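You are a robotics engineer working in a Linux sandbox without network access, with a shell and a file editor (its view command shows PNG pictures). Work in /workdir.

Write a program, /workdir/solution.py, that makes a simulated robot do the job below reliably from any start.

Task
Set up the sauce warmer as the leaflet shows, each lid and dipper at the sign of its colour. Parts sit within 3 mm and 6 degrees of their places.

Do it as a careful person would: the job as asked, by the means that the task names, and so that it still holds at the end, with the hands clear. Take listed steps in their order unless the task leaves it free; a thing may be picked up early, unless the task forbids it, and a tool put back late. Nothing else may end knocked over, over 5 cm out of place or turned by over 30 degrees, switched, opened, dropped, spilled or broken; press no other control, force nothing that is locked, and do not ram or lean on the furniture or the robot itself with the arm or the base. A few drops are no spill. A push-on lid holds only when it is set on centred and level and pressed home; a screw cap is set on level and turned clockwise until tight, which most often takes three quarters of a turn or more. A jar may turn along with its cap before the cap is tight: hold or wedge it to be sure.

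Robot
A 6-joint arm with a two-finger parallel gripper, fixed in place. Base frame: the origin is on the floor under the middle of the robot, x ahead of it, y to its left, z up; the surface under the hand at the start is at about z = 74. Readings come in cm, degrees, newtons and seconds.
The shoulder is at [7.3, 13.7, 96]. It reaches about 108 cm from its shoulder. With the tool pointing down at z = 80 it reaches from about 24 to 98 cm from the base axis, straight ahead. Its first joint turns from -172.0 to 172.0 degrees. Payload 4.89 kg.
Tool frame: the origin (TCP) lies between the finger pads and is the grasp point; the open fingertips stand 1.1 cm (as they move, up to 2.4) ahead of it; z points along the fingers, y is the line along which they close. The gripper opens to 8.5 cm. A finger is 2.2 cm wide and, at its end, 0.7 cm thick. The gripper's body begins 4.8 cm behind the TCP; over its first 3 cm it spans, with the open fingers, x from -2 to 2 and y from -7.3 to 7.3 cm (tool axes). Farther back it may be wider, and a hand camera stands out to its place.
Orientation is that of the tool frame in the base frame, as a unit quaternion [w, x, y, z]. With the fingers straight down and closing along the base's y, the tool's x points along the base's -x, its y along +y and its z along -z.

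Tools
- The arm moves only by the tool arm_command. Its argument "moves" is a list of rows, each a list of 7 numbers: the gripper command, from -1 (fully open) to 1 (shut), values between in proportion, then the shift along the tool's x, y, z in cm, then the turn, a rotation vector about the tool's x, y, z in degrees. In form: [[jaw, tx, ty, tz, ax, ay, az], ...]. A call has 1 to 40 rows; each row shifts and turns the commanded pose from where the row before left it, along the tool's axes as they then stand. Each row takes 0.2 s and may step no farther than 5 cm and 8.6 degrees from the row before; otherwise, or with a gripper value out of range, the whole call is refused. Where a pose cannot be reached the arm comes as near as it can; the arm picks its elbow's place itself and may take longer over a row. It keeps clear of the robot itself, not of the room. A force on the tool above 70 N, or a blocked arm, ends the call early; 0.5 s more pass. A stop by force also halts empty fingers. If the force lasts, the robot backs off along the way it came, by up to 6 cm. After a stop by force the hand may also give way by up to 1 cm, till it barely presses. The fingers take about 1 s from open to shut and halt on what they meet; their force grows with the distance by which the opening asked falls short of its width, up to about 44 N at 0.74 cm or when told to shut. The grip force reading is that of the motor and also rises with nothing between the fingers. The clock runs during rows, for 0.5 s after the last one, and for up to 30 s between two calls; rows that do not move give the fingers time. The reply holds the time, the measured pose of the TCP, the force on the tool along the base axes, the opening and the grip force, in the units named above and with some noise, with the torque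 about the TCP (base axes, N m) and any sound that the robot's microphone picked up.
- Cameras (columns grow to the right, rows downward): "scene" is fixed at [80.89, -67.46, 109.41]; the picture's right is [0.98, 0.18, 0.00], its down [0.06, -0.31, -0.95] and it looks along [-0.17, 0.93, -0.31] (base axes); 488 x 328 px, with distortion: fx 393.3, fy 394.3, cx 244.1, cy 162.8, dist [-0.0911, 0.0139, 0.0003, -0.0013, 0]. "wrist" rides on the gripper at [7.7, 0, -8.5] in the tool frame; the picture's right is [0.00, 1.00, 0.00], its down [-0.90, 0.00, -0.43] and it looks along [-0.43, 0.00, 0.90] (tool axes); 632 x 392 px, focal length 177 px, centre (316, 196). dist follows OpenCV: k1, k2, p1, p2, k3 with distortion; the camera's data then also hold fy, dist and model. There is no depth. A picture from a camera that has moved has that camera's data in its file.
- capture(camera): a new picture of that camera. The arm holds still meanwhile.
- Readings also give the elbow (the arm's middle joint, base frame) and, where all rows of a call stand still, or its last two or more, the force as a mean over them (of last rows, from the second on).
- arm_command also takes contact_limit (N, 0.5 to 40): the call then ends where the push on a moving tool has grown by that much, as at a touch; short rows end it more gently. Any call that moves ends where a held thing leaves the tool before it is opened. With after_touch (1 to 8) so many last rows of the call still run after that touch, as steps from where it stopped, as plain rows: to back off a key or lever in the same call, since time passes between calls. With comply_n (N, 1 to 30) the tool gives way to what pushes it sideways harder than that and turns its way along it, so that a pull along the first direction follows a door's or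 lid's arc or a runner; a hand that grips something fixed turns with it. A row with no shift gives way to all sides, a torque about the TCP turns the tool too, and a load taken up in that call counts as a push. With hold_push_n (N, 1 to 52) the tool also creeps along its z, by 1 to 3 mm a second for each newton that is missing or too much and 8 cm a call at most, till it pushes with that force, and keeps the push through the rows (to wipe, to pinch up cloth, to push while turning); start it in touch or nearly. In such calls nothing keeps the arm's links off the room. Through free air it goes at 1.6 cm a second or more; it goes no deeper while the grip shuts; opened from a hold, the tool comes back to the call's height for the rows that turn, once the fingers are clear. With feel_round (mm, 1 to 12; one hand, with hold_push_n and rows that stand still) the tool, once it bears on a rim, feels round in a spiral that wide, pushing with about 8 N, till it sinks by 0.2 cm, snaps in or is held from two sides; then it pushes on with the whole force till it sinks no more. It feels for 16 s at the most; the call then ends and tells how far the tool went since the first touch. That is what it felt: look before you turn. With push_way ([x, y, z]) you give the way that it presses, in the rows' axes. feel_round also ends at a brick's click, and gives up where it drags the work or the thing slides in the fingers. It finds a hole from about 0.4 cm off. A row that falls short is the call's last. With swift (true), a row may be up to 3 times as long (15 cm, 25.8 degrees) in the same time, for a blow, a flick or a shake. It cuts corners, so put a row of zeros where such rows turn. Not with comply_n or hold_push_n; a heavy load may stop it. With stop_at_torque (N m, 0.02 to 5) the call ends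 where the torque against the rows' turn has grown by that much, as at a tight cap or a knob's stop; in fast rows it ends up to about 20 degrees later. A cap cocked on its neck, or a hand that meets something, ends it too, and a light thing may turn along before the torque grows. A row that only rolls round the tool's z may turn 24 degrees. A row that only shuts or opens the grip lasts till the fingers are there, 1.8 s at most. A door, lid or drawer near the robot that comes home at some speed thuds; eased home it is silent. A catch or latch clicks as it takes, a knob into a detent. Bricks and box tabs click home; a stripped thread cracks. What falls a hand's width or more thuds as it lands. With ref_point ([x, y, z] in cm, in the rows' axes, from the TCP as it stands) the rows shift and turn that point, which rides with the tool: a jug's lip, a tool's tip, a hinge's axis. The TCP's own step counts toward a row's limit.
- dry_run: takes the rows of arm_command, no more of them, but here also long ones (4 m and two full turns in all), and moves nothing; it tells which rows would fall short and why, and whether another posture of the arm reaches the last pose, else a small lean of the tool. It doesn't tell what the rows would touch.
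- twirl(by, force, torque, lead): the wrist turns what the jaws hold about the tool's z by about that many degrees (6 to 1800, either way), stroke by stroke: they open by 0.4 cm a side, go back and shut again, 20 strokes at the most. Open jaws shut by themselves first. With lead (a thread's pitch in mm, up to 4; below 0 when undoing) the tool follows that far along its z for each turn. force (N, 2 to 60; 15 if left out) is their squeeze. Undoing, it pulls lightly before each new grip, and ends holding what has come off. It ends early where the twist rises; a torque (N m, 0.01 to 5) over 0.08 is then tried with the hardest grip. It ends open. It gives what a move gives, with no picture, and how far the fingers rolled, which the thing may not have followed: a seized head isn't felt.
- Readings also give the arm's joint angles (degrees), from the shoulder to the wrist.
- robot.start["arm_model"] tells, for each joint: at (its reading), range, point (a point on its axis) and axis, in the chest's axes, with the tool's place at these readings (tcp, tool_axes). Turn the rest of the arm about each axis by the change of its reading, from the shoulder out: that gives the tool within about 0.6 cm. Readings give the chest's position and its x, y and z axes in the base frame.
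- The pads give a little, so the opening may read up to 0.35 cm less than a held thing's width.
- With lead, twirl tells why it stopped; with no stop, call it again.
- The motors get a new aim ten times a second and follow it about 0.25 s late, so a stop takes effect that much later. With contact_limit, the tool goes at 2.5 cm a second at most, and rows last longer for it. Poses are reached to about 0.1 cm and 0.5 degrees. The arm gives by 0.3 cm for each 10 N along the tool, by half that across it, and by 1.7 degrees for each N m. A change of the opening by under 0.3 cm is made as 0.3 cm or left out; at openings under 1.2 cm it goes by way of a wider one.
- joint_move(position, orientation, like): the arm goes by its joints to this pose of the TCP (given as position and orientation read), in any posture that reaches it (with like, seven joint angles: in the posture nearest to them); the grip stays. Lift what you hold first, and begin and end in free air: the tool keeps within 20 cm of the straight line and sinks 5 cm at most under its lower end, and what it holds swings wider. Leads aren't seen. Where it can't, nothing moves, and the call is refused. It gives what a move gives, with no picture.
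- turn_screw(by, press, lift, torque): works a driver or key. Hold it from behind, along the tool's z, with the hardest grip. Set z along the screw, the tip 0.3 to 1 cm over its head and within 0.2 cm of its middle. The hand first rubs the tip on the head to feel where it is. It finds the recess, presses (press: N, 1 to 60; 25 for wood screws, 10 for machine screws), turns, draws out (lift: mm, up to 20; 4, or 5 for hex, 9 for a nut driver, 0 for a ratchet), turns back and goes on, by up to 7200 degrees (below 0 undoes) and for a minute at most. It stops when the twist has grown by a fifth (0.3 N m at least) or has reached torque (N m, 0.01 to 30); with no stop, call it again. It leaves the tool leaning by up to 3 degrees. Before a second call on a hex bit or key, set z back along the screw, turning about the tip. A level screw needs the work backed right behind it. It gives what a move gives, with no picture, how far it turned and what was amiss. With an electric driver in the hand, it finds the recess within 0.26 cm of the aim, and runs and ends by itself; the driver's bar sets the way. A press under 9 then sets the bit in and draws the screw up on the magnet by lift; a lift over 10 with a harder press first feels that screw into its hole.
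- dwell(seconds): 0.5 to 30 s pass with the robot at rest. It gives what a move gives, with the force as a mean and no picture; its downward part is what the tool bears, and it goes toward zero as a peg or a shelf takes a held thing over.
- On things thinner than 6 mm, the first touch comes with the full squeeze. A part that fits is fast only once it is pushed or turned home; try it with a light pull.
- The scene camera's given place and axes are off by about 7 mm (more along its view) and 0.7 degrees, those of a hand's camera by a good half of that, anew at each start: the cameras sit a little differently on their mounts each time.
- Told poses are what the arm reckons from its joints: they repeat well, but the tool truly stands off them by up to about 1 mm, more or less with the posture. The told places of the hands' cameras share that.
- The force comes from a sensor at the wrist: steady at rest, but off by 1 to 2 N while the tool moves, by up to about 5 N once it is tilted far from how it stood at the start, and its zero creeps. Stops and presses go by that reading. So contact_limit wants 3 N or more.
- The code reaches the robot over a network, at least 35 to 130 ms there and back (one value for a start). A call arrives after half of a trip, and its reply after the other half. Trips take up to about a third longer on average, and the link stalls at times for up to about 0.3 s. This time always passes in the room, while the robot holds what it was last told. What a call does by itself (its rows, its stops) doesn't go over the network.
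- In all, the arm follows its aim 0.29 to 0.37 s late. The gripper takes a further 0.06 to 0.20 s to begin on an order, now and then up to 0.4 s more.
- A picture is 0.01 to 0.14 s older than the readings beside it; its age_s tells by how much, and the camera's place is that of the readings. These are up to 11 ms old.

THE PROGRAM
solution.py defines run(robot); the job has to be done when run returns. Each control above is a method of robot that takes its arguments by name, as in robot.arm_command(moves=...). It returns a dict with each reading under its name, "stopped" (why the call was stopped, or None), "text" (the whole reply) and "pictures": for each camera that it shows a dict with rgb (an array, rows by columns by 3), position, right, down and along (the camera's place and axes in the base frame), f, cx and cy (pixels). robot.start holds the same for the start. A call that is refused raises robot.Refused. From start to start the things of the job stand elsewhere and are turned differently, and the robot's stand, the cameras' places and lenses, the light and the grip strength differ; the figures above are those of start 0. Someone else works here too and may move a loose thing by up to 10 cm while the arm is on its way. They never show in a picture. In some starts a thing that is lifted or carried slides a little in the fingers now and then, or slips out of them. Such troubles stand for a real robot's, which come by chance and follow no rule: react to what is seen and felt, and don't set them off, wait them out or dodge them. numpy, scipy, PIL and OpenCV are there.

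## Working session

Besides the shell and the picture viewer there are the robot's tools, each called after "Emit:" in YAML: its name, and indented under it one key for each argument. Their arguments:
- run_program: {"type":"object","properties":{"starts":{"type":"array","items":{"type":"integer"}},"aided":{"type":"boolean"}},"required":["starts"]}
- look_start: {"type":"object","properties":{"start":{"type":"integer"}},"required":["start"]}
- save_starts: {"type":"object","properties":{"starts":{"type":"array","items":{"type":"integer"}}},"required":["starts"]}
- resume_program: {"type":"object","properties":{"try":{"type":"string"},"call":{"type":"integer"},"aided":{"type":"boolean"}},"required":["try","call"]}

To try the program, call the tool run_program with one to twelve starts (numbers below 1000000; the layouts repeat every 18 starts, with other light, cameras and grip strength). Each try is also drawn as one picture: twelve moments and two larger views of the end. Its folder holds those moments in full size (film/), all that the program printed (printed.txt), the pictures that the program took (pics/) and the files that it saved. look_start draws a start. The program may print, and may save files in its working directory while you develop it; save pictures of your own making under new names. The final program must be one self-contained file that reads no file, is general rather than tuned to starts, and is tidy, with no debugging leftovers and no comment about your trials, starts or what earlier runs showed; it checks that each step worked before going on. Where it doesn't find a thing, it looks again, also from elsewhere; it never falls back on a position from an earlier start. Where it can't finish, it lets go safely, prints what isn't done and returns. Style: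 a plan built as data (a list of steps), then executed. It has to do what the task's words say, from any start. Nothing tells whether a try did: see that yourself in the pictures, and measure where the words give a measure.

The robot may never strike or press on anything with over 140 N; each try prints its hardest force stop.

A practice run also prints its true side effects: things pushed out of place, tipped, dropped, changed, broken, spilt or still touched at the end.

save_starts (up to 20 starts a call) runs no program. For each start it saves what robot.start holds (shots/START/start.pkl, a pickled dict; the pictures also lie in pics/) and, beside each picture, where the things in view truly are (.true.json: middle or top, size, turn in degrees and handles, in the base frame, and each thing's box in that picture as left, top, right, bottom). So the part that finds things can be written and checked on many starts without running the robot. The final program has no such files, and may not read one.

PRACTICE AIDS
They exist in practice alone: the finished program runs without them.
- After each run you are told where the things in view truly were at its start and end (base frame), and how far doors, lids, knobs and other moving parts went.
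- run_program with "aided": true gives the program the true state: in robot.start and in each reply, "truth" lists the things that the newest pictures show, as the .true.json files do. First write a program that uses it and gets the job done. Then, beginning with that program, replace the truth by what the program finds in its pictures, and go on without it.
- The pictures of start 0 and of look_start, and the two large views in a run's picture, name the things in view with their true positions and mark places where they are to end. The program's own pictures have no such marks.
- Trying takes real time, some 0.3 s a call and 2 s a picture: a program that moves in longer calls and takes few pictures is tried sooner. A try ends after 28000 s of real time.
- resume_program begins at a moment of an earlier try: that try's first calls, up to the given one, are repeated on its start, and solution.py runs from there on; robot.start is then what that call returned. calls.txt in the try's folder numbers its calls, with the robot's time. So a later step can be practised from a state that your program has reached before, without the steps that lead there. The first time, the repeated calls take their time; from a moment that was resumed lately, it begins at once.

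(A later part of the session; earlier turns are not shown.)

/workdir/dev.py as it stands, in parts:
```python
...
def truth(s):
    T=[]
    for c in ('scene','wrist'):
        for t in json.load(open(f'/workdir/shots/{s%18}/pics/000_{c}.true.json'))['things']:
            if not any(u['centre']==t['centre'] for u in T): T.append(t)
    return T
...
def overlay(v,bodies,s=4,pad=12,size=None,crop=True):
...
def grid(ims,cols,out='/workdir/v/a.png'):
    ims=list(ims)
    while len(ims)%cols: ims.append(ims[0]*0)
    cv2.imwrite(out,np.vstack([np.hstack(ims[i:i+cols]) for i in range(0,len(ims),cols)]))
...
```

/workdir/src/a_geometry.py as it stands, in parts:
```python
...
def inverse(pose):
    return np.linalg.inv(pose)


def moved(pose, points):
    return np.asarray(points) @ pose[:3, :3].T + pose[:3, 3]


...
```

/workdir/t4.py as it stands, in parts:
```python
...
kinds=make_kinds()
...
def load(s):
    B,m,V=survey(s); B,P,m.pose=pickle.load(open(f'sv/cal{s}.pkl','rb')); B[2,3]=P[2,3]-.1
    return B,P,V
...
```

```bash
cd /workdir && cat src/t_survey.py dev.py t3.py t4.py t7.py mont2.py
```

```text
import pickle
def run(robot):
    arm=Arm(robot); out=[]
    def go(g):
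        arm.follow(arm.line(g,4.5)+[g])
    def look(tag):
        pic=robot.capture(camera='wrist')['pictures']['wrist']; out.append((tag,pic,arm.opening)); return View(pic,arm.opening,arm.mount)
    p=arm.pose[:3,3]; az=np.degrees(np.arctan2(p[1],p[0]))
    go(tool_pose(moved(spin(az*Z),(48,0,122)),az)); v=look('high')
    shape=board_shape(); sw=Sweep([v],shift(0,0,75),(-40,-100),(120,100),1.0)
    gs=sw.guesses(shape,[spin(a*Z) for a in range(0,180,2)],1)
    gs=[fit(shape,g,[v],give=(5,5,.1,.1,.1,5),reaches=(6,4,3,2)) for g in gs]
    ms=[match(shape,g,[v]) for g in gs]; B=gs[int(np.argmax([m[0] for m in ms]))]
    if B[:2,1]@B[:2,3]<0: B=B@spin(180*Z)
    print(B[:3,3],heading(B))
    def reachable(t,yaw,dist,lean0=0):
        t=moved(B,t); rad=unit((t-arm.links.shoulder)*(1,1,0))
        for k in (0,10,-10,20,-20,30,-30,40,50):
            P=tool_pose(t,yaw,np.cross(rad,Z)*k+lean0)@shift(-2.0,0,8.6-dist)
            if arm.links.solve(P)[0]>0: return P
    yaw=heading(B)+90
    for x,y in [(-36,-11),(-12,-11),(12,-11),(36,-11),(36,12),(12,12),(-12,12),(-36,12)]:
        P=reachable((x,y,0),yaw,32); go(P); look('survey')
    for dy,ln in [(0,-8),(-60,15),(-120,15),(0,25),(60,15),(120,15)]:
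        y=yaw+dy; P=reachable((0,5,2),y,22,ln*spin(y*Z)[:3,1]*-1)
        if P is None: continue
        go(tool_pose(moved(B,(0,2,22)),y-dy/2)); go(P); look('cal')
    pickle.dump(dict(B=B,out=out),open('survey.pkl','wb'))
import glob,pickle,sys,json,time
for f in sorted(glob.glob('/workdir/src/[a-s]_*.py')): exec(compile(open(f).read(),f,'exec'))
np.set_printoptions(precision=2,suppress=True,linewidth=160)
def loadpic(base):
    j=json.load(open(base+'.json')); j['rgb']=cv2.imread(base+'.png')[:,:,::-1].copy(); return j
def truth(s):
    T=[]
    for c in ('scene','wrist'):
        for t in json.load(open(f'/workdir/shots/{s%18}/pics/000_{c}.true.json'))['things']:
            if not any(u['centre']==t['centre'] for u in T): T.append(t)
    return T
def true_board(s):
    t=[t for t in truth(s) if t['name'].startswith('red sambal')][0]
    g=[t for t in truth(s) if t['name'].startswith('yellow dhal')][0]
    return shift(*t['centre'][:2],75)@spin(t['yaw']*Z)@shift(-20,12.5,0)
def overlay(v,bodies,s=4,pad=12,size=None,crop=True):
    uv=np.vstack([v.project(moved(pose,v.edges_of(shape,pose,[])[0]))[0] for shape,pose in bodies])
    if crop and len(uv): l,t_=np.maximum(uv.min(0)-pad,0).astype(int); r,b=(uv.max(0)+pad).astype(int)
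    else: l=t_=0; r=b=1000
    im=v.rgb[t_:b,l:r,::-1]
    if size: s=min(size[0]/im.shape[1],size[1]/im.shape[0])
    im=cv2.resize((255*(im/255.)**.7).astype(np.uint8),None,fx=s,fy=s,interpolation=cv2.INTER_CUBIC)
    for u in uv: cv2.circle(im,tuple(int(x) for x in ((u-[l,t_]+.5)*s-.5).round()),1 if s>2.6 else 0,(255,0,255),-1)
    if size:
        o=np.zeros((size[1],size[0],3),np.uint8); h,w=im[:size[1],:size[0]].shape[:2]; o[:h,:w]=im[:h,:w]; im=o
    return im
def grid(ims,cols,out='/workdir/v/a.png'):
    ims=list(ims)
    while len(ims)%cols: ims.append(ims[0]*0)
    cv2.imwrite(out,np.vstack([np.hstack(ims[i:i+cols]) for i in range(0,len(ims),cols)]))
def survey(s):
    d=pickle.load(open(f'/workdir/sv/{s}.pkl','rb')); m=Mount()
    return d['B'],m,{tag:[View(p,w,m) for t,p,w in d['out'] if t==tag] for tag in ('high','survey','cal')}
from dev import *
kinds=make_kinds(); board=board_shape(); out={}
for s in map(int,sys.argv[1:]):
    t=time.time()
    B,m,V=survey(s); S=V['survey']
    sw=Sweep(V['high']+S,B,(-80,-30),(80,30),0.7)
    B=sw.guesses(board,[spin(a*Z) for a in (-1,0,1)],1)[0]
    B=fit(board,B,S,give=(3,3,.5,.1,.1,3),reaches=(6,4,3,2))
    E=inverse(true_board(s))@B; t1=time.time()
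    k=kinds['base']; sw=Sweep(S,B,(-40,-25),(40,25),0.4)
    gs=sw.guesses(k.shape,ways_to_lie(k,k.rests[0],0),3)
    gs=[fit(k.shape,g,S,give=(1,1,.5,.1,.1,5)) for g in gs]; ms=[match(k.shape,g,S)[0] for g in gs]
    P=gs[np.argmax(ms)]; t2=time.time()
    P=calibrate(m,k.shape,P,V['cal']+S); t3=time.time()
    tr=[t for t in truth(s) if t['name']=='warmer base'][0]
    B=fit(board,B,S,give=(3,3,.5,.1,.1,3),reaches=(3,2,1.5))
    E2=inverse(true_board(s))@B
    print(s,E[:3,3],E2[:3,3],np.array(ms),'base',P[:3,3]-tr['centre']+(0,0,2),round(wrapped(heading(P)-tr['yaw']),1),spin_of(P@spin(-heading(P)*Z))[:2],'mount',m.pose[:3,3],spin_of(m.pose),round(match(k.shape,P,V['cal'])[0],2),np.diff([t,t1,t2,t3]).round(1),flush=True)
    pickle.dump((B,P,m.pose),open(f'sv/cal{s}.pkl','wb'))
from dev import *
kinds=make_kinds()
TN={'candle':'warming candle','pot':'sauce pot','panel':'end panel','plate':'top plate'}
def tname(k,n):
    if k in TN: return n==TN[k]
    c,w=k.split(); return n.startswith(c) and n.endswith(w)
def load(s):
    B,m,V=survey(s); B,P,m.pose=pickle.load(open(f'sv/cal{s}.pkl','rb')); B[2,3]=P[2,3]-.1
    return B,P,V
def errors(s,name,k,g,B):
    T=[t for t in truth(s) if tname(name,t['name'])]; c=moved(g,k.shape.middle)
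    if name=='panel': T=[dict(centre=moved(true_board(s),(21,y,4.6)),tilt=0,yaw=heading(true_board(s))) for y in (-2,10.9)]
    if not T: return 0.0,f'@{moved(inverse(B),c)}'
    t=min(T,key=lambda t:norm(c-t['centre'])); d=c-t['centre']
    tilt=angle_between(g[:3,2],Z); e=f"{d} t{tilt:.0f}/{t['tilt']}"
    if k.symmetry and t['tilt']<30: e+=f" y{wrapped((heading(g)-t['yaw'])*k.symmetry)/k.symmetry:.0f}"
    return norm(d),e
ORDER=['leaflet','plate','pot','candle']+[f'{c} {w}' for w in ('lid','sign','dipper') for c in COLOURS]+['panel']
if __name__=='__main__':
  for s in map(int,sys.argv[1:]):
    B,P,V=load(s); S=V['survey']+V['cal'][1::2]; t00=time.time(); found=[]
    sw=Sweep(S,B,(-56,-22),(56,38)); others=[(kinds['base'].shape,P)]; line=''
    for name in ORDER:
        k=kinds[name]
        n={'candle':3,'pot':3,'panel':2}.get(name,1); t=time.time()
        if name=='leaflet': R=search(Sweep(S+V['high'],B,(-40,10),(40,70),.5),k,k.rests,2,others)
        else: R=search(sw,k,k.rests,n+1,others,k.stand)
        if len(R)<n or R[n-1][0]<.33: R=sorted(R+search(sw,k,[(t_,h) for t_ in k.tumbles for h in (0,-1)],n,others),key=lambda r:-r[0])
        line+=f' |{name} '
        for i,(m,p) in enumerate(R[:n+1]):
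            e=errors(s,name,k,p,B) if name!='leaflet' else (1,f'{(inverse(B)@p)[:3,3]}{spin_of(spin(-heading(p)*Z)@p)}')
            if i<n: others.append((k.shape,p)); found.append((name,p)); line+=f'{m*100:.0f}'+(f'<<{e[1]}>>' if e[0]>.45 else '')+' '
            else: line+=f'({m*100:.0f}'+(f'{moved(inverse(B),p[:3,3]).round()}' if m>.4 else '')+')'
        if time.time()-t>3: line+=f'[{time.time()-t:.0f}s]'
    print(s,f'{time.time()-t00:.0f}s',line,flush=True); pickle.dump(found,open(f'sv/found{s}.pkl','wb'))
from t4 import *
def make_world(s):
    st=pickle.load(open(f'shots/{s}/start.pkl','rb')); W=World(Links(st)); B,P,m=pickle.load(open(f'sv/cal{s}.pkl','rb')); B[2,3]=P[2,3]-.1; W.board=B
    W.furniture.insert(0,(blocks((0,0,88,34,-1,0),(0,20,146,79,-5,-1),(0,62,200,8,-5,80)),B))
    W.things=[Thing(kinds['base'],P)]
    for n,p in pickle.load(open(f'sv/found{s}.pkl','rb')):
        W.things.append(Thing(kinds[n],p))
        if kinds[n].stand: W.stands.append((kinds[n].stand,p))
    return W,P
if __name__=='__main__':
  for s in map(int,sys.argv[1:]):
    W,P=make_world(s); near=tool_pose((50,0,110),0); out=''; t0=time.time()
    for step in make_plan():
        t=time.time(); k=kinds[step.kind]; goals=k.equivalents(P@step.place)
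        C=[th for th in W.things if th.kind is k and th.place is None]; out+=f' |{step.name}'
        for att in range(4):
            T=[x for x in (W.transfer(th,goals,near) for th in C) if x]; fin=bool(T)
            T=min(T,key=lambda x:x.cost) if T else W.detour(C[0],near)
            if not T: out+=' NONE'; break
            g=T.grasp; a,b=T.source@g.tool,T.goal@g.tool
            r1=W.route(near,way_in(a,g)[0],g.opening,W.obstacles()); r2=W.route(raised(a,3),raised(b,k.entry+1),g.width,W.obstacles(T.thing),(k.shape,inverse(g.tool)))
            c1,c2=W.pick_clearance(T.thing,g,T.source),W.place_clearance(T.thing,g,T.goal)
            if T.cost>2.2 or not fin or not r1 or not r2: out+=f"{'' if fin else ' DETOUR'} c{T.cost:.1f} w{g.width} lean {angle_between(a[:3,2],-Z):.0f}/{angle_between(b[:3,2],-Z):.0f} clr {c1:.1f}/{c2:.1f}{'' if r1 else ' NOR1'}{'' if r2 else ' NOR2'}"
            T.thing.pose=T.goal; near=b@shift(0,0,-6)
            if fin: T.thing.place=step.place; break
        if time.time()-t>4: out+=f'[{time.time()-t:.0f}s]'
    print(s,f'{time.time()-t0:.0f}s',' '.join(x for x in out.split('|') if any(c.isdigit() for c in x) or 'NONE' in x),flush=True)
import sys,glob,cv2,numpy as np
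# mont2.py out cols scale files...
out,cols,s=sys.argv[1],int(sys.argv[2]),float(sys.argv[3]); ims=[]
for f in sys.argv[4:]:
    im=cv2.imread(f); im=cv2.resize((255*(im/255.)**.8).astype(np.uint8),None,fx=s,fy=s,interpolation=cv2.INTER_AREA if s<1 else cv2.INTER_CUBIC)
    cv2.putText(im,f.split('/')[-1][:8],(3,14),0,.5,(0,255,255),1); ims.append(im)
while len(ims)%cols: ims.append(ims[0]*0)
cv2.imwrite(out,np.vstack([np.hstack(ims[i:i+cols]) for i in range(0,len(ims),cols)]))
```

View /workdir/start0/pics/000_scene.png

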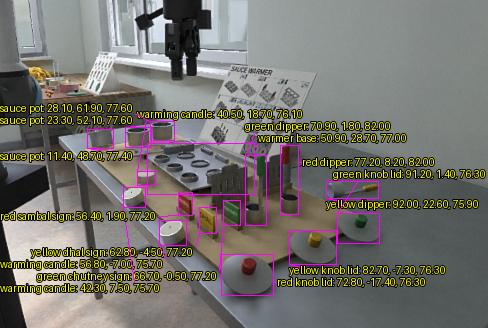

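```bash
cd /workdir && python3 -c "
import json
d=json.load(open('shots/0/pics/000_scene.true.json')) if __import__('os').path.exists('shots/0/pics/000_scene.true.json') else None
print(json.dumps(d)[:5000])
"; ls shots/0 shots/0/pics; ls runs; ls v | head -50
```

```text
{"time_s": 0.0, "things": [{"name": "warmer base", "centre": [50.9, 28.7, 77.0], "size": [30.0, 17.6, 4.0], "yaw": 133.0, "tilt": 0, "foot_top_z": [75.0, 79.0], "box": [147, 143, 254, 194]}, {"name": "warming candle", "centre": [40.5, 18.7, 76.1], "size": [4.4, 4.4, 2.2], "yaw": -144.0, "tilt": 0, "foot_top_z": [75.0, 77.2], "box": [137, 171, 155, 185]}, {"name": "sauce pot", "centre": [11.4, 48.7, 77.4], "size": [8.4, 8.2, 5.2], "yaw": -52.0, "tilt": 18, "foot_top_z": [73.5, 81.3], "box": [87, 129, 113, 148]}, {"name": "yellow knob lid", "centre": [82.7, -7.3, 76.3], "size": [8.2, 8.2, 3.2], "yaw": -119.0, "tilt": 16, "foot_top_z": [73.4, 79.2], "box": [289, 230, 336, 264]}, {"name": "yellow dipper", "centre": [92.0, 22.6, 75.9], "size": [3.6, 3.9, 14.0], "yaw": -57.0, "tilt": 88, "foot_top_z": [73.7, 78.0], "box": [326, 181, 378, 198]}, {"name": "yellow dhal sign", "centre": [62.8, -4.5, 77.2], "size": [5.2, 0.5, 4.4], "yaw": -45.0, "tilt": 0, "foot_top_z": [75.0, 79.4], "box": [199, 207, 216, 233]}, {"name": "warming candle", "centre": [56.8, -7.0, 75.7], "size": [4.4, 4.4, 2.2], "yaw": -17.0, "tilt": 18, "foot_top_z": [73.7, 77.6], "box": [159, 220, 186, 245]}, {"name": "sauce pot", "centre": [23.3, 52.1, 77.6], "size": [8.4, 8.2, 5.2], "yaw": -45.0, "tilt": 0, "foot_top_z": [75.0, 80.2], "box": [125, 127, 151, 147]}, {"name": "green knob lid", "centre": [91.2, 1.4, 76.3], "size": [8.2, 8.2, 3.2], "yaw": 138.0, "tilt": 15, "foot_top_z": [73.7, 79.0], "box": [337, 213, 379, 243]}, {"name": "green dipper",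 "centre": [70.9, 1.8, 82.0], "size": [3.6, 3.9, 14.0], "yaw": -121.0, "tilt": 0, "foot_top_z": [75.0, 89.0], "box": [245, 155, 266, 225]}, {"name": "green chutney sign", "centre": [66.7, -0.5, 77.2], "size": [5.2, 0.5, 4.4], "yaw": -45.0, "tilt": 0, "foot_top_z": [75.0, 79.4], "box": [223, 200, 240, 225]}, {"name": "warming candle", "centre": [42.3, 7.5, 75.7], "size": [4.4, 4.4, 2.2], "yaw": 159.0, "tilt": 18, "foot_top_z": [73.7, 77.7], "box": [123, 187, 145, 207]}, {"name": "sauce pot", "centre": [28.1, 61.9, 77.6], "size": [8.4, 8.2, 5.2], "yaw": -147.0, "tilt": 0, "foot_top_z": [75.0, 80.2], "box": [150, 121, 174, 140]}, {"name": "red knob lid", "centre": [72.8, -17.4, 76.3], "size": [8.2, 8.2, 3.2], "yaw": 79.0, "tilt": 16, "foot_top_z": [73.3, 79.4], "box": [221, 254, 273, 295]}, {"name": "red dipper", "centre": [77.2, 8.2, 82.0], "size": [3.6, 3.9, 14.0], "yaw": 53.0, "tilt": 0, "foot_top_z": [75.0, 89.0], "box": [280, 145, 298, 214]}, {"name": "red sambal sign", "centre": [56.4, 1.9, 77.2], "size": [5.2, 0.5, 4.4], "yaw": -45.0, "tilt": 0, "foot_top_z": [75.0, 79.4], "box": [178, 192, 192, 215]}]}
shots/0:
pics
start.pkl

shots/0/pics:
000_scene.json
000_scene.png
000_scene.true.json
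000_wrist.json
000_wrist.png
000_wrist.true.json
002_start1
003_start1
004_start1
005_start1
006_start15
007_start1
008_start0
008_start2
009_start1
009_start3
009_start4
009_start5
009_start6
009_start7
009_start8
009_start9
010_start10
010_start11
010_start12
010_start13
010_start14
010_start15
010_start16
010_start17
011_start14
a.png
b.png
c.png
l0.png
l1.png
l2.png
l3.png
l4.png
l5.png
m_scene0.png
m_scene1.png
m_scene2.png
m_wrist0.png
m_wrist1.png
m_wrist2.png
o1
o2
```

```bash
cd /workdir && python3 -c "
import cv2,glob
for f in sorted(glob.glob('v/*.png')): print(f, cv2.imread(f).shape)
"; python3 t4.py 0 1 3
```

```text
v/a.png (1428, 1520, 3)
v/b.png (980, 1580, 3)
v/c.png (980, 1580, 3)
v/l0.png (392, 632, 3)
v/l1.png (392, 632, 3)
v/l2.png (392, 632, 3)
v/l3.png (392, 632, 3)
v/l4.png (392, 632, 3)
v/l5.png (392, 632, 3)
v/m_scene0.png (1560, 1600, 3)
v/m_scene1.png (1560, 1600, 3)
v/m_scene2.png (1560, 1600, 3)
v/m_wrist0.png (1560, 1600, 3)
v/m_wrist1.png (1560, 1600, 3)
v/m_wrist2.png (1560, 1600, 3)
0 56s  |leaflet 91<<[-12.86  20.41  -0.45][60.41  0.04 -0.02]>> (46[-19.  20.  -1.]) |plate 97 (51[-26.  18.   2.]) |pot 89 85 84 [5s] |candle 87 85 85 (43[ 5. 23. -0.])[3s] |red lid 68  |green lid 59  |yellow lid 69  |red sign 79  |green sign 65  |yellow sign 82  |red dipper 67 [4s] |green dipper 64  |yellow dipper 58 [27s] |panel 70 69 (26)
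1 50s  |leaflet 92<<[-2.14 19.16 -0.44][60.18 -0.01  0.  ]>> (50[ 3. 50. -0.]) |plate 95 (23)[4s] |pot 89 85 81 (23)[4s] |candle 86 86 83 (41[16. 21. -0.]) |red lid 75 (26) |green lid 73  |yellow lid 80<<[21.98 38.51 -0.19] t19/0>> (77[42.  1.  0.]) |red sign 79  |green sign 68  |yellow sign 71  |red dipper 64  |green dipper 48  |yellow dipper 55 [25s] |panel 69 67 
3 47s  |leaflet 93<<[-7.55 21.92 -0.53][60.49  0.18 -0.11]>> (31) |plate 93 (22)[3s] |pot 81 77 74 (26)[4s] |candle 89 83 78 (36)[3s] |red lid 69  |green lid 57  |yellow lid 75  |red sign 77  |green sign 59  |yellow sign 80  |red dipper 53 [3s] |green dipper 46  |yellow dipper 65 [22s] |panel 69 60 
```

```bash
cd /workdir && cat > t8.py <<'E'
from t4 import *
s=1; B,P,V=load(s); F=pickle.load(open(f'sv/found{s}.pkl','rb'))
for n,p in F: print(n,(inverse(B)@p)[:3,3])
for t in truth(s): print(t['name'],moved(inverse(B),t['centre']),t['tilt'])
p=[p for n,p in F if n=='yellow lid'][0]
grid([overlay(v,[(kinds['yellow lid'].shape,p)],s=1,crop=False) for v in V['survey'][3:7]],2)
E
python3 t8.py
```

```text
leaflet [-2.14 19.16 -0.44]
plate [-25.53   0.01   1.73]
pot [-43.23  -0.61   0.06]
pot [-45.24  15.89  -0.29]
pot [-40.91 -12.     0.05]
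candle [-16.02 -18.11  -0.22]
candle [ 11.66 -16.35   0.11]
candle [-2.14 -6.04  0.1 ]
red lid [ 45.01 -12.68  -0.24]
green lid [42.21 13.82  0.11]
yellow lid [ 3.48 23.29 -0.16]
red sign [ 19.95 -12.38   0.08]
green sign [28.76 -6.93  0.11]
yellow sign [ 29.02 -12.53   0.05]
red dipper [29.02  6.23  0.06]
green dipper [26.15 -0.18  0.15]
yellow dipper [29.46 18.05  0.94]
panel [20.84 -1.99  0.14]
panel [20.81 10.83  0.19]
warmer base [-0.01  6.43  1.88] 0
warming candle [-2.1  -6.17  0.98] 0
sauce pot [-40.89 -12.1    2.47] 0
yellow knob lid [42.19  0.87  1.49] 0
yellow dipper [29.47 25.06  0.79] 88
yellow dhal sign [ 29.01 -12.54   2.09] 0
warming candle [-15.99 -18.58   0.58] 18
sauce pot [-43.2   -0.7    2.47] 0
green knob lid [42.18 13.77  1.49] 0
green dipper [25.99 -0.34  6.89] 0
green chutney sign [29.   -7.04  2.09] 0
warming candle [ 11.71 -16.35   0.98] 0
sauce pot [-45.82  15.79   2.07] 13
red knob lid [ 45.31 -12.73   1.19] 15
red dipper [28.99  6.36  6.89] 0
red sambal sign [ 20.01 -12.55   2.08] 0
```

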